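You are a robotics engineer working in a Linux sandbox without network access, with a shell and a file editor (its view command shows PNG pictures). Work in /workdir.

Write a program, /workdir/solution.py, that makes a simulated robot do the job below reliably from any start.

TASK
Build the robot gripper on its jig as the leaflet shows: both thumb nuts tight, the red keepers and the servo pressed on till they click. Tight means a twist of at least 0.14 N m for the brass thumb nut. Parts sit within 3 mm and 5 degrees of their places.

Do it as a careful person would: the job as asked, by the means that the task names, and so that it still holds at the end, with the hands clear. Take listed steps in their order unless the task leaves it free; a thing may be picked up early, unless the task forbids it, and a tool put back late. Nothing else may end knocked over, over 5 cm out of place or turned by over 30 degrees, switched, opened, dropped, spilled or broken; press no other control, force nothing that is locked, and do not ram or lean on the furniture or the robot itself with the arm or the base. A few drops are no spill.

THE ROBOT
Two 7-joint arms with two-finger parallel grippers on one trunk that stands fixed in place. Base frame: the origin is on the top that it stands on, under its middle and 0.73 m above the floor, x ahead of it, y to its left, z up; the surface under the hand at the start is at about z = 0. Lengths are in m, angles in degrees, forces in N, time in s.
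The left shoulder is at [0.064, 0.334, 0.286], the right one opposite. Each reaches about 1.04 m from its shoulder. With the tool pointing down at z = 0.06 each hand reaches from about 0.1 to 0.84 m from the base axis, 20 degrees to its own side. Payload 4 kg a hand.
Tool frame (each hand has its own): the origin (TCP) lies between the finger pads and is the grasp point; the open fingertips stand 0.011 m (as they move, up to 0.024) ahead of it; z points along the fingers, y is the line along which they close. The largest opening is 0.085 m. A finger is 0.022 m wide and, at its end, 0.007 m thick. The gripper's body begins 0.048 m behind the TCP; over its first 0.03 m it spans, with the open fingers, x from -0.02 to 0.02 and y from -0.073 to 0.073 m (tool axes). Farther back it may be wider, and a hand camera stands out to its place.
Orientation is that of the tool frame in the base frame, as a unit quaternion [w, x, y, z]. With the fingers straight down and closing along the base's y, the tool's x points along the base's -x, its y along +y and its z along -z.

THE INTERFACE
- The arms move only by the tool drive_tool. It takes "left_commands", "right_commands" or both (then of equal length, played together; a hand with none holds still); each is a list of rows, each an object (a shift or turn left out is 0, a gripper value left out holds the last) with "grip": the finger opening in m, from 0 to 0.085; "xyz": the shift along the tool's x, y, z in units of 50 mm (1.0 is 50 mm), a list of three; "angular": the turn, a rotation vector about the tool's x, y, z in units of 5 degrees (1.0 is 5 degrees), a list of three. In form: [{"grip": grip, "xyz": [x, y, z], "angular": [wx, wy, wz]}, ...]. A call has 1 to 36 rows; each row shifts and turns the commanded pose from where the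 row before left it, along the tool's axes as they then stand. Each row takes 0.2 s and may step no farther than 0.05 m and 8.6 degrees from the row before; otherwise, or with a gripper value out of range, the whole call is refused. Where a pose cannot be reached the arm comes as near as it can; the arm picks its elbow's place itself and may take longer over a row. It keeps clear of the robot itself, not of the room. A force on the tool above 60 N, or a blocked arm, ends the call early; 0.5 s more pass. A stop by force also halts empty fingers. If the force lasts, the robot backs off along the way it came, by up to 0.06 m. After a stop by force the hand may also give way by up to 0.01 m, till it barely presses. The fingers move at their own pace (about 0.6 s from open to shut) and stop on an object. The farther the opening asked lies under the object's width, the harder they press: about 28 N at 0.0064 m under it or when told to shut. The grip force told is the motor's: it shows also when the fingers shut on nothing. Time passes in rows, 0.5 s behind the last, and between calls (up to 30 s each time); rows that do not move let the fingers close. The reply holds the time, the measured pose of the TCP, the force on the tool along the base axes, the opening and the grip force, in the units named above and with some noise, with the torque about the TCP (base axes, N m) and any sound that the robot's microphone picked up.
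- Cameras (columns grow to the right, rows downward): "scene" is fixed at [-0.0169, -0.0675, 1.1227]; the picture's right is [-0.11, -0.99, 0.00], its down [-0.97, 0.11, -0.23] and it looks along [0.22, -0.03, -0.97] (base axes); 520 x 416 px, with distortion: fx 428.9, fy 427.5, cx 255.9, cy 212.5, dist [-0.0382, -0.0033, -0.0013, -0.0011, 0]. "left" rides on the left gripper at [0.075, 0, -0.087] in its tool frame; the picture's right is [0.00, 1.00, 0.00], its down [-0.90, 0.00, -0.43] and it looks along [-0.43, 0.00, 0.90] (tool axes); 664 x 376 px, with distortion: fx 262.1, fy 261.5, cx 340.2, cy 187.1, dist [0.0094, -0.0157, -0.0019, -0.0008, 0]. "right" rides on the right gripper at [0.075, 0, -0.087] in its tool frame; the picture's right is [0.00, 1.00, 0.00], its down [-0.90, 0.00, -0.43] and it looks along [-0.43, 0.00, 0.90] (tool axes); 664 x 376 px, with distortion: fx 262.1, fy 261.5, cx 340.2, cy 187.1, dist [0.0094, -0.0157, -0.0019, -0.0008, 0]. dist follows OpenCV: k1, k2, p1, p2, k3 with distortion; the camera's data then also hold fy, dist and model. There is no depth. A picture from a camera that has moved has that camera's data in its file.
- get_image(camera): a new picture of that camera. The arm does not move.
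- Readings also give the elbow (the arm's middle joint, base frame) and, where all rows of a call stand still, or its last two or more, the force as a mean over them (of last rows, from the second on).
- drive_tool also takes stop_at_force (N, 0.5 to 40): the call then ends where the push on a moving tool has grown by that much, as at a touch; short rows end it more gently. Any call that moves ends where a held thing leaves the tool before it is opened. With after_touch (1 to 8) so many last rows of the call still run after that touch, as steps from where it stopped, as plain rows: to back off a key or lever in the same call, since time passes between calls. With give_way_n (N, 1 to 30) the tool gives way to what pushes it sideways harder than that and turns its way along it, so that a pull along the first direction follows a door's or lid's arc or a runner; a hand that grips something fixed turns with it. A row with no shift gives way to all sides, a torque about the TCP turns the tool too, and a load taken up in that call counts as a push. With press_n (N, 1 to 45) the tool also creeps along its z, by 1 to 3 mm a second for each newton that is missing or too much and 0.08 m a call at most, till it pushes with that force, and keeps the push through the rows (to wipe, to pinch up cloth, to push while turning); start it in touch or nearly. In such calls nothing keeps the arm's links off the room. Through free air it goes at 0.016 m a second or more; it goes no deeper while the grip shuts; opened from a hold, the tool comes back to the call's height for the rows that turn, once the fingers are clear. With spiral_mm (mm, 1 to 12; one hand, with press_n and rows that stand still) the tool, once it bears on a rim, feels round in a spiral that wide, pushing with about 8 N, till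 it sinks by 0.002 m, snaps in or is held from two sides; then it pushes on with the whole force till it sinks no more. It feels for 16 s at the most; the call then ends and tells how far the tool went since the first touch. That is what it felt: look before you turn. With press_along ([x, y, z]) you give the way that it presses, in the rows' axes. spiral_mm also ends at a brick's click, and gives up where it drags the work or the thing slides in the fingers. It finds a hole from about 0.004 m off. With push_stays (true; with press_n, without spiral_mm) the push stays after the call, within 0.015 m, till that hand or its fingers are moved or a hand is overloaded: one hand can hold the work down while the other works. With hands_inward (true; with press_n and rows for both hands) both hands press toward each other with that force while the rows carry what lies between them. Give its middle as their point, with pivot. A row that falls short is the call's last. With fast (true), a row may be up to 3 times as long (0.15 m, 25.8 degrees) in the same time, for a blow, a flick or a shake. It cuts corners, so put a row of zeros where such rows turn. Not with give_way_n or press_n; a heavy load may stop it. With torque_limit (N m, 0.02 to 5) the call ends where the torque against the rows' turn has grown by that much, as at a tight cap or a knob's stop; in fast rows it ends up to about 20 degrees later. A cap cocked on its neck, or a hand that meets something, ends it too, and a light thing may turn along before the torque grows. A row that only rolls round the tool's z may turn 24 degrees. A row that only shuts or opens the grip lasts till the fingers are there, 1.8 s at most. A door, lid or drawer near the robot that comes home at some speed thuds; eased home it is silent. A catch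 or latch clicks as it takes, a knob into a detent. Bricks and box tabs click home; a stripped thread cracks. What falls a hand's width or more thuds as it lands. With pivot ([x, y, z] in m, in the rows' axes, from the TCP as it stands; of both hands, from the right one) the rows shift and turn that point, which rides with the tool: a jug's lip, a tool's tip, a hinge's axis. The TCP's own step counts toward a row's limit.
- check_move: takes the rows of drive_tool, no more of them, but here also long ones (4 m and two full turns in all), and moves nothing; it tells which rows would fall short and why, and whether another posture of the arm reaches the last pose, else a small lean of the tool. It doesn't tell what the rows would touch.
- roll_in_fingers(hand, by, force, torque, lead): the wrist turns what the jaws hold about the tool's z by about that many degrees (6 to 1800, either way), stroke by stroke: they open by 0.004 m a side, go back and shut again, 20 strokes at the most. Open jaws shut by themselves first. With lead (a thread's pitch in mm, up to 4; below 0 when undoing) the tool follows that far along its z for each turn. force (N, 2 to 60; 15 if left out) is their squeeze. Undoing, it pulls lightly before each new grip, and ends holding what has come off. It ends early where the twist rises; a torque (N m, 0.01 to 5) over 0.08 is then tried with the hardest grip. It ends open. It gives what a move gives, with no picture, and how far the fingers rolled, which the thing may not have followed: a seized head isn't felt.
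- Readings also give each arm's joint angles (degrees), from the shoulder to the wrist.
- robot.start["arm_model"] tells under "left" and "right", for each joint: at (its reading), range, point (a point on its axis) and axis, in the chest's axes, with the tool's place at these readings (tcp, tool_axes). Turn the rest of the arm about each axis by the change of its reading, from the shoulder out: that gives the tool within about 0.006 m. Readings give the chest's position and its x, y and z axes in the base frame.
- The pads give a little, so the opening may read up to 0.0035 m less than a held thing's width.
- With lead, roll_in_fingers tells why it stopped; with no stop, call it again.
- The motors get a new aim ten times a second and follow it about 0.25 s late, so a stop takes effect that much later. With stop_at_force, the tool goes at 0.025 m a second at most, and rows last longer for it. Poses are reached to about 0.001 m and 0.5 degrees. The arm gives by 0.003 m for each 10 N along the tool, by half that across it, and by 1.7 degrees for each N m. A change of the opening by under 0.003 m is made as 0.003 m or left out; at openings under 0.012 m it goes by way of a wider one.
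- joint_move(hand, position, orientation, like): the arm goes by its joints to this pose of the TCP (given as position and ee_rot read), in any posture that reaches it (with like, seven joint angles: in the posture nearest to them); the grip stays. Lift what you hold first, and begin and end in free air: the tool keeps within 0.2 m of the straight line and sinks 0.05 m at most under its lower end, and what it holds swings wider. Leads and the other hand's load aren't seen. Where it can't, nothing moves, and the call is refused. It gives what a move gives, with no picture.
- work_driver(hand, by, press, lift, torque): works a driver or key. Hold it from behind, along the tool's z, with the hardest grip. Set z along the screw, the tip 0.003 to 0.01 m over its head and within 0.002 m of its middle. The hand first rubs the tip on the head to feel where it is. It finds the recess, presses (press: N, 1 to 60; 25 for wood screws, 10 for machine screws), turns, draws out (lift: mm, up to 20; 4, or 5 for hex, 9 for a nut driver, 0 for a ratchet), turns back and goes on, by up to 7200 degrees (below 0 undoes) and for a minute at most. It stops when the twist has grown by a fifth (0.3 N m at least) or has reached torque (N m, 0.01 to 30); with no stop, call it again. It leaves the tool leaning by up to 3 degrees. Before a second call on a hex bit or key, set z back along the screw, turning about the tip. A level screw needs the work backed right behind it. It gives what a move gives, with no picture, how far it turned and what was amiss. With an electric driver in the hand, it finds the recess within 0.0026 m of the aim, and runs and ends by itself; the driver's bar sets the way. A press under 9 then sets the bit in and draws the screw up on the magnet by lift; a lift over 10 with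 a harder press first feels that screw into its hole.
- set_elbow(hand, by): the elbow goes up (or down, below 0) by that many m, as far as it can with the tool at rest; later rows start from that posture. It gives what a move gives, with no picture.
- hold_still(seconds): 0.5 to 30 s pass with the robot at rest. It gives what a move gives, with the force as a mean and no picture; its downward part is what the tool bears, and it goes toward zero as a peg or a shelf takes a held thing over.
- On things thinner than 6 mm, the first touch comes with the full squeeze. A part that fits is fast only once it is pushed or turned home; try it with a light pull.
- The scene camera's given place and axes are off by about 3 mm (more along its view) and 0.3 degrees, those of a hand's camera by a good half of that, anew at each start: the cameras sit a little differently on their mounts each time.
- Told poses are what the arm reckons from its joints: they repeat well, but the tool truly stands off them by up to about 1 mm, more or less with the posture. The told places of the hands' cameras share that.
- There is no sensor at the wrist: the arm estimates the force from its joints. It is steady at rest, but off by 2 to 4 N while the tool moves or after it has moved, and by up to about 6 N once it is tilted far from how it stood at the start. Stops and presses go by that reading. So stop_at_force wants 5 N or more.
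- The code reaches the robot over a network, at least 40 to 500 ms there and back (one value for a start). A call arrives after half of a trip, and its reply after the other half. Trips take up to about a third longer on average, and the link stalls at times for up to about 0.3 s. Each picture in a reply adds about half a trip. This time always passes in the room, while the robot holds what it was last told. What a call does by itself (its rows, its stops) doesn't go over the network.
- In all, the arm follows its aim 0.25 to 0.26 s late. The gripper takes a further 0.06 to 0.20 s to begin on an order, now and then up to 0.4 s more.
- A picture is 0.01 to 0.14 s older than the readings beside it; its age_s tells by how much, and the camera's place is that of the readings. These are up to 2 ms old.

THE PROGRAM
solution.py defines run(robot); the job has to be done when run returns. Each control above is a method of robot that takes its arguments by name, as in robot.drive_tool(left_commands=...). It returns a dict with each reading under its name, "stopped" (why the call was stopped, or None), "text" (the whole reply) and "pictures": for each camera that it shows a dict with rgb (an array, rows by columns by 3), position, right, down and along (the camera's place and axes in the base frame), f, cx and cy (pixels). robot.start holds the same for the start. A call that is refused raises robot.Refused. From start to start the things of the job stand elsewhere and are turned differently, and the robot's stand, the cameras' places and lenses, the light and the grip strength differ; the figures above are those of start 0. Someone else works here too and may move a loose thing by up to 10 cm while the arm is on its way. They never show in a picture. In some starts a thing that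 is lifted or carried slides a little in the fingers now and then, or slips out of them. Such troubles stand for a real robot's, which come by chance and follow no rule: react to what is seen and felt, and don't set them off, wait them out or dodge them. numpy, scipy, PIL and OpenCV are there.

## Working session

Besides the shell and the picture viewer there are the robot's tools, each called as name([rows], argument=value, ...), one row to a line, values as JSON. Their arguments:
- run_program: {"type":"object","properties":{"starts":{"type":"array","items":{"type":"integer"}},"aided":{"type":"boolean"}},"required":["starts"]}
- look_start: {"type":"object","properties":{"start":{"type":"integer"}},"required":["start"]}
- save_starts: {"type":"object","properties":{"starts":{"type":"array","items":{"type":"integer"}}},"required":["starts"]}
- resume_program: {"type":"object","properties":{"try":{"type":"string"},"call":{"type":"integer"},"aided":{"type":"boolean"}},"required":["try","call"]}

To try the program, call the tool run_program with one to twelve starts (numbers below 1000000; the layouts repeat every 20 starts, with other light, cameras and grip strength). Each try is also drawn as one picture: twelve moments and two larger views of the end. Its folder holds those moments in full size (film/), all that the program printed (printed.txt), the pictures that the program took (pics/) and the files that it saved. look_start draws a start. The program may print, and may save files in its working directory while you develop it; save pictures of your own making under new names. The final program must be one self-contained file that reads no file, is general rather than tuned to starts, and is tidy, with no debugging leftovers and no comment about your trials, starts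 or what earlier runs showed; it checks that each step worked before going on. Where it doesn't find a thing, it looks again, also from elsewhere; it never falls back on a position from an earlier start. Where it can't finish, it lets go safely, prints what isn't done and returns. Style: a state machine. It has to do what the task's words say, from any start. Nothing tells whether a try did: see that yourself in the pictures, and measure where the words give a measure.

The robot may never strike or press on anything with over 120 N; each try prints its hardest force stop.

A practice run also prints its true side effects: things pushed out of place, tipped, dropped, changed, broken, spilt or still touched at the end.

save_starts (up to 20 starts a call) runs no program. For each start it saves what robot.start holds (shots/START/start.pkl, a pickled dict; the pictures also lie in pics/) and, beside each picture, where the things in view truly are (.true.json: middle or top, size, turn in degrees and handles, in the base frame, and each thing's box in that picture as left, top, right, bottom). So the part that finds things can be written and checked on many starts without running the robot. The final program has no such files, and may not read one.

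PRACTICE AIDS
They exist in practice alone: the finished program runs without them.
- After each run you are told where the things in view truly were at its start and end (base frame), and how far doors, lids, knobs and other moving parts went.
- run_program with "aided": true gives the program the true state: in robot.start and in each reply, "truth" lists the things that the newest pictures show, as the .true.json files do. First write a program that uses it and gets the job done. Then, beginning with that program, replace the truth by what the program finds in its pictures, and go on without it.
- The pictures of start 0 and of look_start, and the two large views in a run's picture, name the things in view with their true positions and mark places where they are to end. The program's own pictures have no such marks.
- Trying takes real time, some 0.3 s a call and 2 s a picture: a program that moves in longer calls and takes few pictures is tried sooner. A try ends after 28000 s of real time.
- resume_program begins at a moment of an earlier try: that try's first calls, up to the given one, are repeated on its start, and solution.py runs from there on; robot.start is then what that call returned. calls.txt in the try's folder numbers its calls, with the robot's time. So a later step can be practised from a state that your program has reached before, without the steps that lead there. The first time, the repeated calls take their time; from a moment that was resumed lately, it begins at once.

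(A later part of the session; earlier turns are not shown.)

```bash
cd /workdir; cat src/d_vision.py src/e_search.py
```

```text
# ---------------------------------------------------------------- pictures

SLANTS = 6


def ramp(value, zero, one):
    return np.clip((value - zero) / (one - zero), 0, 1)


def camera_pose(picture):
    axes = np.column_stack([picture["right"], picture["down"], picture["along"]])
    return pose(1000 * np.asarray(picture["position"]), Rotation.from_matrix(axes).as_matrix())


class View:
    """A picture from a hand camera, with the maps that models are matched against."""

    def __init__(self, picture, hand):
        self.hand, self.tool, self.boxes = hand, hand.tool, gripper_boxes(hand.opening)[:FINGER_BOXES]
        self.told = camera_pose(picture)
        self.focal = np.array([picture["f"], picture.get("fy", picture["f"])])
        self.middle = np.array([picture["cx"], picture["cy"]])
        self.distortion = np.asarray(picture.get("dist", np.zeros(5)), float)
        self.rgb = np.asarray(picture["rgb"], np.float32)
        self.size = np.array(self.rgb.shape[1::-1])
        smooth = cv2.GaussianBlur(self.rgb, (0, 0), 0.6)
        self.slope_x = cv2.Scharr(smooth, -1, 1, 0) / 32
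        self.slope_y = cv2.Scharr(smooth, -1, 0, 1) / 32
        self.grey = smooth.mean(2)
        self.grain = float(np.median(np.linalg.norm(self.slope_x, axis=2)))
        self.tints = self.classify(smooth)
        self.open, self.maps = self.beside(apply(self.tool, box_corners(self.boxes[:6]))), None

    @property
    def eye(self):
        return self.told @ self.hand.camera_error

    @staticmethod
    def classify(rgb):
        """How well each pixel suits each of TINTS; the green table gives the level of the light."""
        hue, saturation, value = cv2.split(cv2.cvtColor(rgb / 255, cv2.COLOR_RGB2HSV))

        def band(middle, half, least):
            return (ramp(np.abs(wrap(hue - middle)), half + 5, half)
                    * ramp(saturation, least - 0.1, least) * ramp(value * saturation, 0.03, 0.07))

        green = band(140, 40, 0.18)
        level = value / (np.median(value[green > 0.5]) if (green > 0.5).mean() > 0.01 else np.median(value))
        plain = ramp(saturation, 0.3, 0.22) * (1 - green)
        maps = {"green": green, "red": band(0, 13, 0.35), "orange": band(27, 10, 0.45),
                "yellow": band(53, 9, 0.45), "brass": band(42, 11, 0.3), "blue": band(215, 20, 0.38),
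                "white": plain * np.maximum(ramp(level, 1.1, 1.4), ramp(value, 0.75, 0.85)),
                "bright": plain * np.maximum(ramp(level, 1.5, 1.7), ramp(value, 0.8, 0.9)),
                "black": ramp(level, 0.85, 0.55) * (1 - green), "grey": plain, "metal": plain}
        return np.array([maps[tint] for tint in TINTS], np.float32)

    def beside(self, hulls):
        """The pixels that none of these sets of points covers."""
        mask = np.ones(self.grey.shape, np.uint8)
        for points in hulls:
            cv2.fillConvexPoly(mask, cv2.convexHull(np.round(self.project(points)).astype(np.int32)), 0)
        mask[[0, -1]] = mask[:, [0, -1]] = 0
        return mask > 0

    def search_maps(self):
        """The tints, and for each of SLANTS directions how near a pixel is to such an edge."""
        if self.maps is None:
            width = 1 + 2 * round(1.6 * self.focal[0] / self.eye[2, 3])
            layers = list(self.tints)
            for slant in np.arange(SLANTS) * np.pi / SLANTS:
                cos, sin = float(np.cos(slant)), float(np.sin(slant))
                slope = np.linalg.norm(self.slope_x * cos + self.slope_y * sin, axis=2)
                skew = np.linalg.norm(self.slope_x * sin - self.slope_y * cos, axis=2)
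                strength = np.maximum(slope - 1.5 * skew - 1.5 * self.grain, 0) / (self.grey + 40)
                near = cv2.dilate(strength / (strength + 0.04), np.ones((width, width)))
                layers.append(cv2.blur(near, (width, width)))
            self.maps = (255 * np.where(self.open, layers, 0.35)).astype(np.uint8)
        return self.maps

    def scale_at(self, point):
        """Pixels for each mm."""
        return self.focal[0] / max(apply(inverse(self.eye), point)[2], 30)

    def project(self, points):
        local = apply(inverse(self.eye), points)
        depth = np.maximum(local[..., 2], 1)
        x, y = np.clip(local[..., 0] / depth, -1.6, 1.6), np.clip(local[..., 1] / depth, -1, 1)
        k1, k2, p1, p2, k3 = self.distortion
        r = x * x + y * y
        gain = 1 + r * (k1 + r * (k2 + r * k3))
        bent = np.stack([x * gain + 2 * p1 * x * y + p2 * (r + 2 * x * x),
                         y * gain + 2 * p2 * x * y + p1 * (r + 2 * y * y)], -1)
        return bent * self.focal + self.middle

    def on_level(self, pixels, height):
        """Where the rays through these pixels meet a level plane."""
        flat = (np.asarray(pixels, float).reshape(-1, 1, 2) - self.middle) / self.focal
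        flat = cv2.undistortPoints(flat, np.eye(3), self.distortion)[:, 0]
        eye = self.eye
        rays = np.insert(flat, 2, 1, 1) @ eye[:3, :3].T
        return eye[:3, 3] + rays * (height - eye[2, 3]) / np.minimum(rays[:, 2:], -1e-3)

    def shows(self, points, others=(), border=3):
        """Which points lie in the picture with neither the gripper nor other bodies before them."""
        pixels, eye = self.project(points), self.eye[:3, 3]
        seen = np.all((pixels > border) & (pixels < self.size - 1 - border), axis=1)
        to_tool = inverse(self.tool)
        local = apply(to_tool, points)[:, None]
        enter, leave = ray_span(local, unit(apply(to_tool, eye) - local), self.boxes[:, 0], self.boxes[:, 1])
        seen &= ~(leave > enter).any(1)
        for body in others:
            back = inverse(body.pose)
            seen[seen] = ~body.shape.hides(apply(back, points[seen]), apply(back, eye))
        return seen

    def tint_at(self, tint, pixels):
        cell = np.clip(np.round(pixels).astype(int), 0, self.size - 1)
        return self.tints[tint, cell[..., 1], cell[..., 0]]


class Outline:
    """The edge samples of a shape that one view shows, with their places in the picture."""

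    def __init__(self, shape, frame, view, others=(), most=400):
        eye = apply(inverse(frame), view.eye[:3, 3])
        rays = unit(eye - shape.points)
        first, second = np.einsum("ij,ij->i", shape.first, rays), np.einsum("ij,ij->i", shape.second, rays)
        second[shape.paint] = -1
        contour = (first > 0) != (second > 0)
        chosen = np.flatnonzero(contour | (shape.sharp & (first > 0.08) & (second > 0.08)))
        thinning = max(1.0, len(chosen) / most)
        chosen = chosen[:most]
        lifted = shape.points[chosen] + 1.4 * shape.cell * unit(shape.first[chosen] + shape.second[chosen])
        free = ~shape.hides(lifted, eye)
        seen = view.shows(apply(frame, lifted[free]), others)
        self.view, self.in_sight = view, seen.mean() if len(seen) else 0.0
        self.index = chosen = chosen[free][seen]
        self.points = apply(frame, shape.points[chosen])
        self.pixels = view.project(self.points)
        along = view.project(self.points + shape.steps[chosen] @ frame[:3, :3].T) - self.pixels
        self.length = np.linalg.norm(along, axis=1) * thinning
        self.outward = unit(along)[:, ::-1] * [-1, 1] * np.where(first[chosen] > 0, 1, -1)[:, None]
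        self.contour, self.line, self.tint = contour[chosen], shape.line[chosen], shape.tint[chosen]

    def match(self, reach):
        """For each sample, the offset to the likeliest edge across it and how clear that edge is."""
        view, step = self.view, 0.5 if reach < 5 else 1.0
        offsets = np.arange(-np.ceil(reach) - step, np.ceil(reach) + 1.5 * step, step)
        across = self.outward[:, None].astype(np.float32)
        probes = (self.pixels[:, None] + offsets[:, None] * across).astype(np.float32)

        def read(image, shift=0.0):
            return cv2.remap(image, probes + float(shift) * across, None, cv2.INTER_CUBIC,
                             borderMode=cv2.BORDER_REPLICATE)

        gx, gy, grey = read(view.slope_x), read(view.slope_y), read(view.grey)
        slope = np.linalg.norm(gx * across[..., :1] + gy * across[..., 1:], axis=2)
        skew = np.linalg.norm(gx * across[..., 1:] - gy * across[..., :1], axis=2)
        if self.line.any():
            width = max(1.5, 1.2 * view.focal[0] / np.linalg.norm(self.points.mean(0) - view.eye[:3, 3]))
            ridge = (read(view.grey, width / 3) + read(view.grey, -width / 3) + grey) / 3 \
                - (read(view.grey, width) + read(view.grey, -width)) / 2
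            slope[self.line] = ridge[self.line]
        strength = np.maximum(slope - skew - 1.5 * view.grain, 0) / (grey + 40)
        clarity = strength / (strength + 0.025)
        inner = view.tint_at(self.tint[:, None], probes - 1.5 * across)
        outer = view.tint_at(self.tint[:, None], probes + 2.0 * across)
        likely = np.where(self.contour[:, None], (0.5 + 0.5 * inner) * (1 - 0.4 * outer),
                          0.5 + 0.25 * (inner + outer))
        likely = np.where(self.line[:, None], 1, likely) * strength / (strength + 0.06)
        peak = (slope[:, 1:-1] >= slope[:, :-2]) & (slope[:, 1:-1] > slope[:, 2:])
        merit = peak * (likely * np.exp(-1.2 * (offsets / reach) ** 2))[:, 1:-1]
        rows, best = np.arange(len(merit)), merit.argmax(1) + 1
        before, top, after = slope[rows, best - 1], slope[rows, best], slope[rows, best + 1]
        fine = np.clip((after - before) / np.maximum(2 * (2 * top - before - after), 1e-6), -0.5, 0.5)
        return offsets[best] + step * fine, clarity[rows, best] * (merit.max(1) > 0)

    def jacobian(self, about):
        """Pixels moved outward for a shift (mm) and a turn (degrees) of the body about a point."""
        eye = self.view.eye
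        local = apply(inverse(eye), self.points)
        gain = self.outward * self.view.focal / local[:, 2:]
        push = np.insert(gain, 2, -np.sum(gain * local[:, :2], 1) / local[:, 2], 1) @ eye[:3, :3].T
        return np.hstack([push, np.radians(np.cross(self.points - about, push))])


class Fit:
    """The pose of a shape refined on the edges in some views, and how well it explains them.

    `slack` tells how far the first guess may be off: mm along, then degrees about, the given axes.
    Each picture may be shifted by a pixel or so, since the arm stands a little off its told pose.
    """

    def __init__(self, shape, guess, views, others=(), slack=(20, 20, 20, 30, 30, 30), axes=None,
                 reaches=(7, 5, 3, 2, 1.5), most=400):
        self.shape, self.pose, self.views, self.others = shape, guess, views, others
        self.shifts = np.zeros((len(views), 2))
        axes = np.kron(np.eye(2), np.eye(3) if axes is None else axes)
        prior = np.eye(6 + self.shifts.size) * (1.0 if len(views) > 1 else 1e4)
        prior[:6, :6] = self.certainty = axes @ np.diag(1 / np.square(slack, dtype=float)) @ axes.T
        for reach in reaches:
            self.improve(guess, prior, reach, most)
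        self.judge(most)

    def outlines(self, most):
        for i, view in enumerate(self.views):
            outline = Outline(self.shape, self.pose, view, self.others, most)
            outline.pixels += self.shifts[i]
            if len(outline.points) > 5:
                yield i, outline

    def improve(self, guess, prior, reach, most):
        centre, rows = apply(self.pose, self.shape.centre), []
        for i, outline in self.outlines(most):
            offset, clarity = outline.match(reach)
            rows.append(np.column_stack([offset, clarity ** 2 * outline.length / reach ** 2, outline.jacobian(centre),
                                         np.kron(np.eye(len(self.views))[i], outline.outward)]))
        if not rows:
            return
        rows = np.vstack(rows)
        offset, weight, jacobian = rows[:, 0], rows[:, 1], rows[:, 2:]
        drift = np.concatenate([centre - apply(guess, self.shape.centre),
                                turn_vector(self.pose[:3, :3] @ guess[:3, :3].T), self.shifts.ravel()])
        change = np.zeros(len(drift))
        for width in reach * np.array([1, 0.6, 0.4, 0.3, 0.3]):
            robust = weight / (1 + ((offset - jacobian @ change) / width) ** 2) ** 2
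            doubt = np.linalg.inv(jacobian.T @ (robust[:, None] * jacobian) + prior)
            change = doubt @ (jacobian.T @ (robust * offset) - prior @ drift)
        self.certainty = np.linalg.inv(doubt[:6, :6])
        self.shifts += change[6:].reshape(-1, 2)
        self.pose = shifted(turned(self.pose, turn(change[3:6], np.linalg.norm(change[3:6])), centre), change[:3])

    def judge(self, most):
        """Sets the share of the edges that are found, and of the faces that have the right colour."""
        found, expected, suited, area, self.in_sight = 0.0, 1e-9, 0.0, 1e-9, 0.0
        for i, outline in self.outlines(most):
            offset, clarity = outline.match(2)
            weight = outline.length * np.where(outline.contour, 1, 0.4)
            found += np.sum(weight * clarity * np.exp(-(offset / 1.2) ** 2))
            expected += weight.sum()
            self.in_sight = max(self.in_sight, outline.in_sight)
            pixels, tints, sizes = visible_faces(self.shape, self.pose, outline.view, self.others, most)
            suited += sizes @ outline.view.tint_at(tints, pixels + self.shifts[i])
            area += sizes.sum()
        self.edges, self.colour = found / expected, suited / area
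        self.score = self.edges * (0.4 + 0.6 * self.colour)
        self.evidence = self.score * (expected / max(len(self.views), 1)) ** 0.45


def visible_faces(shape, frame, view, others, most):
    """Pixels on the faces that a view shows, with their tints and the area that each stands for."""
    eye = apply(inverse(frame), view.eye[:3, 3])
    points, normals, tints = shape.face_points[:most], shape.face_normals[:most], shape.face_tint[:most]
    facing = np.einsum("ij,ij->i", normals, unit(eye - points))
    shaded = (tints == TINTS.index("white")) & (normals @ frame[2, :3] < 0.5)
    chosen = np.flatnonzero((facing > 0.1) & ~shaded)
    lifted = points[chosen] + 1.4 * shape.cell * normals[chosen]
    chosen = chosen[~shape.hides(lifted, eye) & view.shows(apply(frame, lifted), others)]
    area = shape.spacing ** 2 * len(shape.face_points) / len(points)
    return view.project(apply(frame, points[chosen])), tints[chosen], facing[chosen] * area


# ---------------------------------------------------------------- finding things

class TablePlan:
    """A map of where any of the views shows the bare green table."""
    CELL, CORNER, SIZE = 4.0, np.array([-100.0, -1000.0]), (250, 500)

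    def __init__(self, views):
        cells = np.mgrid[:self.SIZE[0], :self.SIZE[1]].reshape(2, -1).T
        points = np.insert(self.CORNER + cells * self.CELL, 2, 4, 1)
        green = np.full(len(points), -1.0)
        for view in views:
            seen = view.shows(points)
            green[seen] = np.maximum(green[seen], view.tint_at(TINTS.index("green"), view.project(points[seen])))
        self.covered = np.where(green < 0, 0, 1 - 2 * green).reshape(self.SIZE).astype(np.float32)
        self.bare = ndimage.binary_opening(self.covered < -0.5, iterations=2)
        self.spots = points[self.bare.ravel()] * [1, 1, 0]

    def cells(self, points):
        cells = np.round((points[..., :2] - self.CORNER) / self.CELL).astype(int)
        return tuple(np.moveaxis(np.clip(cells, 0, np.subtract(self.SIZE, 1)), -1, 0))

    def drawn(self, outlines, frame, corner, size):
        mask = np.zeros(size, np.uint8)
        for outline in outlines:
            cells = (apply(frame, np.insert(outline, 2, 0, 1))[:, :2] - corner) / self.CELL
            cv2.fillPoly(mask, [np.round(cells[:, ::-1]).astype(np.int32)], 1)
        return mask

    def locate(self, outlines):
        """The pose at which these outlines cover the table with green all round them."""
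        half = int(np.linalg.norm(np.vstack(outlines), axis=1).max() / self.CELL) + 8
        best = (0.0, None)
        for yaw in range(0, 360, 3):
            inside = self.drawn(outlines, flat_pose(0, 0, 0, yaw), -half * self.CELL, (2 * half + 1,) * 2)
            ring = cv2.dilate(inside, np.ones((9, 9))) - inside
            scores = cv2.filter2D(self.covered, -1, inside / inside.sum() - ring / ring.sum(),
                                  borderType=cv2.BORDER_CONSTANT)
            if scores.max() > best[0]:
                x, y = self.CORNER + self.CELL * np.array(np.unravel_index(scores.argmax(), self.SIZE))
                best = (scores.max(), flat_pose(x, y, 0, yaw))
        if best[0] < 1.0:
            return None
        self.covered[self.drawn(outlines, best[1], self.CORNER, self.SIZE) > 0] = 0
        return best[1]


def calibrate(jig, views, others=()):
    """Finds how each camera sits on its mount, such that all views agree on one level jig."""
    hands = list({view.hand.side: view.hand for view in views}.values())
    fits = [Fit(jig.shape, jig.pose, [view], others, (4, 4, 4, 1, 1, 1), most=1500) for view in views]
    fits = [fit for fit in fits if fit.edges > 0.35 and fit.in_sight > 0.25]
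    arm_play = np.diag(np.square([0.4, 0.4, 0.4, 0.1, 0.1, 0.1]))
    weights = [np.linalg.cholesky(np.linalg.inv(np.linalg.inv(fit.certainty) + arm_play)).T for fit in fits]

    def unpack(values):
        errors = [pose(v[:3], turn(v[3:], np.linalg.norm(v[3:]))) for v in values[3:].reshape(-1, 6)]
        return jig.pose @ flat_pose(values[0], values[1], 0, values[2]), errors

    def misfit(values):
        frame, errors = unpack(values)
        terms = [values[:3] / 20, values[3:] / np.tile([3, 3, 3, 0.25, 0.25, 0.25], len(hands))]
        for fit, weight in zip(fits, weights):
            view = fit.views[0]
            seen = view.told @ errors[hands.index(view.hand)] @ inverse(view.eye) @ fit.pose
            terms.append(weight @ np.append(seen[:3, 3] - frame[:3, 3], turn_vector(seen[:3, :3] @ frame[:3, :3].T)))
        return np.concatenate(terms)

    jig.pose, errors = unpack(least_squares(misfit, np.zeros(3 + 6 * len(hands))).x)
    for hand, error in zip(hands, errors):
        hand.camera_error = error
    return len(fits)


def blobs(kind, view, unexplained):
    """The patches of a kind's colour in a view, each as how odd its size is, the view, its middle and radius."""
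    for tint, usual in kind.marks.items():
        mask = ((view.tints[tint] > 0.5) & unexplained).astype(np.uint8)
        _, _, stats, middles = cv2.connectedComponentsWithStats(cv2.morphologyEx(mask, cv2.MORPH_OPEN, None))
        for (_, _, width, height, area), middle in zip(stats[1:], view.on_level(middles, 15)[1:]):
            scale = view.scale_at(middle)
            radius = np.hypot(width, height) / 2 / scale
            if area / scale ** 2 > 50 + kind.shape.radius and radius < 160 and scale > 0.5:
                yield abs(np.log(radius / usual)), view, middle, radius


def template(shape, frame, view):
    """Probes for a shape at a pose: the layer of the search maps, the pixel and the weight of each."""
    eye = apply(inverse(frame), view.eye[:3, 3])
    edges, faces = slice(0, 260), slice(0, 90)
    rays = eye - shape.points[edges]
    first, second = np.sum(shape.first[edges] * rays, 1) > 0, np.sum(shape.second[edges] * rays, 1) > 0
    rim = np.flatnonzero(first != (second & ~shape.paint[edges]))
    front = np.flatnonzero(np.sum(shape.face_normals[faces] * unit(eye - shape.face_points[faces]), 1) > 0.5)
    points = np.vstack([shape.points[rim], shape.points[rim] + shape.steps[rim], shape.face_points[front]])
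    start, end, inside = np.split(view.project(apply(frame, points)), [len(rim), 2 * len(rim)])
    along = end - start
    slant = np.round(np.arctan2(along[:, 0], -along[:, 1]) * SLANTS / np.pi).astype(int) % SLANTS
    lengths = np.linalg.norm(along, axis=1)
    order = np.argsort(np.append(rim / edges.stop, front / faces.stop))
    return (np.append(len(TINTS) + slant, shape.face_tint[front])[order],
            np.round(np.vstack([start, inside])).astype(int)[order],
            np.append(0.65 * lengths / lengths.sum(), np.full(len(front), 0.35 / max(len(front), 1)))[order])


def placements(kind, view, up, middle, spread):
    """The poses, with `up` upward and within `spread` of a point, whose outline suits a view best."""
    shape = kind.shape
    spins = 1 if kind.round and abs(up[2]) > 0.99 else int(12 + 1.1 * shape.radius)
    centre = view.on_level(view.project(middle), 6 - ((shape.corners - shape.centre) @ up).min())[0]
    grid = np.mgrid[-spread:spread + 1:2.5, -spread:spread + 1:2.5].reshape(2, -1).T
    grid = np.round(view.scale_at(centre) * grid[np.linalg.norm(grid, axis=1) <= spread]).astype(int)
    maps, frames, merits = view.search_maps(), [], np.zeros(spins)
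    for i in range(spins):
        rot = turn(Z, 360 * i / spins) @ lying(up)
        frame = pose(centre - rot @ shape.centre, rot)
        layers, pixels, weights = template(shape, frame, view)
        offsets = grid
        for count in (24, len(layers)):
            columns = np.clip(pixels[:count, 0] + offsets[:, :1], 0, view.size[0] - 1)
            rows = np.clip(pixels[:count, 1] + offsets[:, 1:], 0, view.size[1] - 1)
            scores = maps[layers[:count], rows, columns] @ weights[:count]
            offsets = offsets[np.argsort(-scores)[:40]]
        frames.append((frame, view.project(centre) + offsets[0]))
        merits[i] = scores.max() / 255
    peaks = np.flatnonzero((merits >= ndimage.maximum_filter1d(merits, spins // 6 + 1, mode="wrap")) & (merits > 0.45))
    return [shifted(frames[i][0], view.on_level(frames[i][1], centre[2])[0] - centre)
            for i in peaks[np.argsort(-merits[peaks])][:3]]


def best_views(shape, frame, views, most=4):
    points = apply(frame, shape.face_points[:30])
    worth = np.array([view.shows(points).mean() * view.scale_at(points.mean(0)) for view in views])
    return [views[i] for i in np.argsort(-worth)[:most] if worth[i] > 0.35 * worth.max()]


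def best_fit(kind, fits):
    """The fit above the table with the most evidence; a plain underside suits too easily and counts for less."""
    def merit(fit):
        lowest = apply(fit.pose, kind.shape.corners)[:, 2].min()
        return fit.evidence * (0.93 if kind.tilt(fit.pose) > 135 else 1) * (0.3 + 0.7 * ramp(lowest, -12, -3))

    return max(fits, key=merit, default=None)


def polished(kind, fit):
    """A fit, or a better one with the part rolled about its length."""
    def again(rot, **options):
        start = turned(fit.pose, rot, apply(fit.pose, kind.shape.centre))
        return Fit(kind.shape, start, fit.views, fit.others, most=300, **options)

    rolls = (-35, -15, 15, 35, 90, -90, 180)
    lines = (X, Y) if kind.round else (fit.pose[:3, 0],)
    fit = best_fit(kind, [fit] + [again(turn(line, roll)) for line in lines for roll in rolls])
    return best_fit(kind, [fit, again(np.eye(3), reaches=(3, 2, 1.5))])


def sighting(kind, views, view, middle, radius, ups, others):
    """The best fit of a kind of part to a patch of colour in one of the views."""
    shape, fits = kind.shape, []
    spread = min(12 + abs(radius - shape.radius), 70)
    for up in ups:
        for frame in placements(kind, view, up, middle, spread):
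            reaches = view.scale_at(middle) * np.array([5, 4, 3])
            first = Fit(shape, frame, [view], others, (8, 8, 8, 15, 15, 15), None, reaches, 200)
            if first.score > 0.12:
                fits.append(Fit(shape, first.pose, best_views(shape, first.pose, views), others, most=300))
    fit = best_fit(kind, fits)
    return polished(kind, fit) if fit and fit.score > 0.27 else None
```

```bash
cd /workdir; cat src/f_arm.py src/g_workplace.py
```

```text
# ---------------------------------------------------------------- the arms

class Interrupted(Exception):
    """A move ended early, or fell short, where that was not meant to happen."""


class Arm:
    """One arm with its hand and camera."""
    UPPER_ARM, FOREARM, HAND = 421.0, 314.0, 309.5

    def __init__(self, robot, side, readings):
        self.robot, self.side, self.readings = robot, side, readings
        self.sign = 1 if side == "left" else -1
        points = robot.start["arm_model"][side]["point"]
        self.shoulder = 1000 * np.add(robot.start["chest position"], [*points[0][:2], points[1][2]])
        self.camera_error = np.eye(4)

    def read(self, name):
        return np.array(self.readings[f"{self.side}_{name}"], float)

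    @property
    def tool(self):
        return pose(1000 * self.read("position"), Rotation.from_quat(np.roll(self.read("ee_rot"), -1)).as_matrix())

    @property
    def opening(self):
        return float(np.clip(1000 * self.read("opening"), 0, WIDEST))

    def call(self, control, **arguments):
        reply = getattr(self.robot, control)(**arguments)
        self.readings.update(reply)
        return reply

    def look(self):
        return View(self.robot.get_image(camera=self.side)["pictures"][self.side], self)

    def links(self, position, direction):
        """The upper arm and the forearm, with the elbow up, for a tool at this place."""
        span = position - self.HAND * direction - self.shoulder
        reach, along = np.clip(np.linalg.norm(span), 150, self.UPPER_ARM + self.FOREARM - 1), unit(span)
        out = (self.UPPER_ARM ** 2 - self.FOREARM ** 2 + reach ** 2) / (2 * reach)
        upper = along * out + unit(Z - along * along[2]) * np.sqrt(self.UPPER_ARM ** 2 - out ** 2)
        return upper, span - upper

    def roll(self, tool):
        """The angle of the last joint."""
        hinge = unit(np.cross(self.links(tool[:3, 3], tool[:3, 2])[1], tool[:3, 2]))
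        return -bearing((-hinge @ tool[:3, 1], hinge @ tool[:3, 0]))

    def with_roll(self, position, direction, roll):
        y = -turn(direction, roll) @ unit(np.cross(self.links(position, direction)[1], direction))
        return pose(position, np.column_stack([np.cross(y, direction), y, direction]))

    def strain(self, tool):
        """Zero for an easy pose, more toward the ends of the joints, infinite beyond them."""
        upper, fore = self.links(tool[:3, 3], tool[:3, 2])
        reach, bend = np.linalg.norm(upper + fore), angle(fore, tool[:3, 2])
        spare = np.array([(reach - 249) / 40, (715 - reach) / 60, (112 - bend) / 10, (bend - 12) / 10,
                          (166 - abs(self.roll(tool))) / 40])
        return np.inf if spare.min() < 0 else 2 * float(np.sum(np.maximum(1 - spare, 0) ** 2))

    def arc(self, start, goal, step):
        """Poses that swing the wrist round the shoulder and roll the hand the way its joint allows."""
        def polar(tool):
            span = tool[:3, 3] - self.HAND * tool[:3, 2] - self.shoulder
            return np.array([np.hypot(*span[:2]), bearing(span), tool[2, 3], self.roll(tool), *tool[:3, 2]])

        first, last, rolled = polar(start), polar(goal), self.sign * self.read("joint angles")[6]
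        first[3] = rolled + wrap(first[3] - rolled)
        out, swing, rise, roll = (last - first)[:4]
        length = np.linalg.norm([out, np.radians(swing) * max(first[0], last[0]), rise])
        count = int(max(length, 6 * np.hypot(roll - swing, angle(first[4:], last[4:]))) / step) + 1
        path = []
        for radius, heading, height, roll, *direction in np.linspace(first, last, count + 1):
            position = self.shoulder + turn(Z, heading) @ X * radius + self.HAND * unit(direction)
            path.append(self.with_roll(np.append(position[:2], height), unit(direction), roll))
        return path

    def rows(self, path, step, swing=8.4):
        rows, now = [], self.tool
        for goal in path:
            start, count = now, int(max(np.divide(gap(now, goal), (step, swing)))) + 1
            for i in range(1, count + 1):
                change, now = inverse(now) @ blend(start, goal, i / count), blend(start, goal, i / count)
                rows.append({"xyz": (change[:3, 3] / 50).tolist(),
                             "angular": (turn_vector(change[:3, :3]) / 5).tolist()})
        return rows

    def drive(self, rows, **limits):
        for first in range(0, len(rows), 36):
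            reply = self.call("drive_tool", **{f"{self.side}_commands": rows[first:first + 36]}, **limits)
            if reply["stopped"]:
                break
        return reply

    def can_follow(self, path):
        corners = [path[i] for i in np.unique(np.linspace(0, len(path) - 1, 30).round().astype(int))]
        reply = self.robot.check_move(**{f"{self.side}_commands": self.rows(corners, 2000, 360)})
        return "fall short" not in reply["text"]

    def move(self, *path, step=49, opening=None):
        """Goes through free air along these poses, after setting the jaws if an opening is given."""
        jaws = [] if opening is None or abs(opening - self.opening) < 1 else [{"grip": opening / 1000}]
        reply = self.drive(jaws + self.rows(path, step) + [{}])
        if reply["stopped"] or (path and max(gap(self.tool, path[-1])) > 8):
            raise Interrupted(reply["stopped"] or "the arm fell short")

    def settle(self, goal, point=(0, 0, 20)):
        """Goes to a pose close by, and corrects for as long as that brings the tool nearer."""
        for _ in range(3):
            self.move(goal, step=20)
            distance, twist = gap(self.tool, goal, point)
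            if distance < 0.35 and twist < 0.4:
                break

    def feel(self, goal, force, step=5):
        """Goes slowly toward a pose, till something pushes back; tells how far short it stopped."""
        way = unit(goal[:3, 3] - self.tool[:3, 3])
        self.drive(self.rows([goal], step), stop_at_force=force)
        return float(way @ (goal[:3, 3] - self.tool[:3, 3]))

    def grip(self, opening):
        self.drive([{"grip": opening / 1000}, {}])

    def repose(self, goal):
        """Goes to a pose by the joints, which also brings the elbow back up."""
        upper, fore = self.links(goal[:3, 3], goal[:3, 2])
        like = [-self.sign * bearing(upper + fore), angle(Z, upper), 0, angle(upper, fore), 0,
                angle(fore, goal[:3, 2]), self.sign * self.roll(goal)]
        self.call("joint_move", hand=self.side, position=(goal[:3, 3] / 1000).tolist(), like=like,
                  orientation=np.roll(Rotation.from_matrix(goal[:3, :3]).as_quat(), 1).tolist())

    def parking(self):
        position = self.shoulder * [1, 1, 0] + turn(Z, 60 * self.sign) @ [360, 0, 260]
        return self.with_roll(position, -Z, np.clip(self.roll(self.tool), -130, 130))


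# ---------------------------------------------------------------- the workplace

class Workplace:
    """What is known of the table and of everything on it."""
    SURE, FAIR = 0.52, 0.33

    def __init__(self, shoulders):
        self.parts = [Part(kind, seat) for kind, seat in leaflet_steps()]
        self.jig = Body(Shape(jig_solids(), 1, 2))
        self.trays = Body(Shape(tray_solids() + rest_solids(), 2, 3))
        self.leaflet = Body(Shape(leaflet_solids(), 6, 12))
        posts = [Solid(circle(x, y, 55), 0, z + 60, "grey") for x, y, z in shoulders]
        self.trunk = Body(Shape(posts + [Solid(circle(0, 0, 58), 0, 600, "grey")], 8, 12), np.eye(4))
        self.wall = Body(Shape([Solid(rectangle(-10, 0, -1000, 1000), 0, 500, "grey")], 10, 25))
        self.plan = None

    def loose(self):
        return [part for part in self.parts if part.pose is not None and not part.mounted]

    def missing(self):
        return [part for part in self.parts if part.pose is None]

    def lacks(self, kind):
        return [part for part in self.missing() if part.kind is kind]

    def bodies(self, but=()):
        bodies = [self.jig, self.trays, self.leaflet, self.trunk, self.wall] + self.parts
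        return [body for body in bodies if body.pose is not None and body not in but]

    def cloud(self, but=(), near=None):
        """Points on all that the hand may not touch; low ones only where they lie near a point."""
        points = np.vstack([body.cloud for body in self.bodies(but)])
        points = points[points[:, 2] > 1]
        if near is not None:
            points = points[np.linalg.norm(points[:, :2] - near[:2], axis=1) < np.clip(5 * points[:, 2], 130, 400)]
        return points

    def screens(self, point, but=()):
        """The bodies that may hide something at this point from a camera."""
        return [body for body in self.parts + [self.leaflet] if body.pose is not None and body not in but
                and np.linalg.norm(body.centre - point) < body.shape.radius + 70]

    def neighbours(self, body, within, but):
        """The loose parts that lie within some distance of a body, as seen from above, the nearest first."""
        outline = cKDTree(body.cloud[:, :2])
        distances = {part: outline.query(part.cloud[:, :2], distance_upper_bound=within)[0].min()
                     for part in self.loose() if part is not but}
        return sorted((part for part in distances if distances[part] < within), key=distances.get)

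    def find_bench(self, views):
        """Finds the jig with its trays, the leaflet and the wall, and calibrates the cameras on the way."""
        plan, plates = TablePlan(views), jig_solids()[:1] + tray_solids()
        found = plan.locate([plate.rings[0] for plate in plates])
        if found is None:
            return False
        bench = Body(Shape(jig_solids() + tray_solids(), 2, 3))
        bench.pose = Fit(bench.shape, shifted(found, 8 * Z), views, slack=(9, 9, 1e-3, 1e-3, 1e-3, 3),
                         reaches=(12, 8, 5, 3)).pose
        if min(calibrate(bench, views), calibrate(bench, views)) < 4:
            return False
        self.plan, self.jig.pose, self.trays.pose = plan, bench.pose, bench.pose
        self.wall.pose = pose((plan.spots[:, 0].max(), 0, 0))
        found = plan.locate([rectangle(-96, 96, -210, 210)])
        if found is not None:
            guess = found @ flat_pose(0, 0, 0, 0 if found[:3, 0] @ found[:3, 3] > 0 else 180) @ pose((-96, 0, 0))
            self.leaflet.pose = Fit(self.leaflet.shape, guess, views, slack=(4, 4, 1e-3, 1e-3, 1e-3, 1)).pose
        return True

    def find_parts(self, views):
        """Looks for the missing parts in what the known ones leave unexplained."""
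        kinds, doubtful = dict.fromkeys(part.kind for part in self.missing()), []
        for upright in (True, False):
            for kind in kinds:
                patches = [blob for view in views if self.lacks(kind)
                           for blob in blobs(kind, view, self.unexplained(view)) if self.on_table(blob[2])]
                for _, view, middle, radius in sorted(patches, key=lambda blob: blob[0])[:30]:
                    if self.lacks(kind) and all(np.linalg.norm(part.centre - middle) > 12 for part in self.loose()):
                        ups = kind.ups[:1] if upright else kind.ups[1:]
                        fit = sighting(kind, views, view, middle, radius, ups, self.screens(middle))
                        if fit and fit.score > self.SURE and kind.tilt(fit.pose) < 50:
                            self.claim(kind, fit)
                        elif fit and fit.score > self.FAIR:
                            doubtful.append((kind, fit))
        for kind, fit in sorted(doubtful, key=lambda item: item[0].tilt(item[1].pose) / 2000 - item[1].score):
            self.claim(kind, fit)

    def unexplained(self, view):
        hulls = [body.cloud for body in self.parts + [self.leaflet] if body.pose is not None]
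        hulls += [np.vstack([np.insert(post.rings[0], 2, z, 1) for z in (0, 0.6 * view.eye[2, 3])])
                  for post in self.trunk.shape.solids]
        return view.open & ndimage.binary_erosion(view.beside(hulls), iterations=2)

    def on_table(self, point):
        return np.all((point[:2] > self.plan.spots.min(0)[:2]) & (point[:2] < self.plan.spots.max(0)[:2]))

    def claim(self, kind, fit):
        """Gives a missing part the pose of a fit, unless no part could lie there."""
        shape = kind.shape
        inner = apply(fit.pose, shape.face_points[:200] - 2 * shape.face_normals[:200])
        taken = any(body.shape.contains(apply(inverse(body.pose), inner)).mean() > 0.1
                    for body in self.screens(inner.mean(0)))
        lacking = self.lacks(kind)
        if lacking and not taken and fit.in_sight > 0.5 and -6 < apply(fit.pose, shape.corners)[:, 2].min() < 65:
            lacking[0].pose = kind.righted(self.rested(fit).pose)
            lacking[0].fit = fit  # DEV

    def rested(self, fit):
        """The part of a fit laid level on what is under it, where that suits the pictures as well."""
        shape = fit.shape
        up = max(np.vstack([fit.pose[:3, :3].T, -fit.pose[:3, :3].T]), key=lambda axis: axis[2])
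        level = turned(fit.pose, turn_between(up, Z), apply(fit.pose, shape.centre))
        points = apply(level, shape.face_points)
        sole = apply(inverse(self.jig.pose), points[points[:, 2] < points[:, 2].min() + 0.3])
        floor = max([self.jig.pose[2, 3] + solid.z1 for solid in self.jig.shape.solids + self.trays.shape.solids
                     if solid.covers(sole[:, :2]).mean() > 0.2], default=0)
        level = shifted(level, (floor - points[:, 2].min()) * Z)
        if np.abs(apply(level, shape.corners) - apply(fit.pose, shape.corners)).max() < 3 + 60 / shape.radius:
            flat = Fit(shape, level, fit.views, fit.others, (5, 5, 1e-3, 1e-3, 1e-3, 5), None, (4, 3, 2, 1.5), 300)
            if flat.score > fit.score - 0.04:
                return flat
        return fit

    def refit(self, part, views):
        """Measures a part anew in close views; it counts as missing if they do not show it there."""
        fit = Fit(part.shape, part.pose, views, self.screens(part.centre, [part]), (6, 6, 6, 20, 20, 20),
                  reaches=(12, 8, 5, 3, 2, 1.5))
        fit = polished(part.kind, fit)
        part.fit = fit  # DEV
        part.pose = part.kind.righted(self.rested(fit).pose) if fit.score > 0.42 and fit.in_sight > 0.5 else None

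    def refresh(self, views, but=()):
        """Forgets the loose parts that the views show to be gone from their places."""
        for part in self.loose():
            near = best_views(part.shape, part.pose, views)
            if part not in but and near and near[0].scale_at(part.centre) > 0.7:
                fit = Fit(part.shape, part.pose, near, self.screens(part.centre, [part]), (3, 3, 3, 3, 3, 3), most=200)
                if fit.in_sight > 0.75 and fit.score < 0.25:
                    log('gone', part.kind.name, part.centre, fit.score, fit.in_sight)  # DEV
                    part.pose = None

    def assembly(self):
        """The jig with what is mounted on it, as one shape."""
        solids = jig_solids()
        for part in self.parts:
            if part.mounted and not part.kind.round:
                solids += [solid.moved(part.seat) for solid in part.shape.solids]
        return Shape(solids, 0.8, 2)
```

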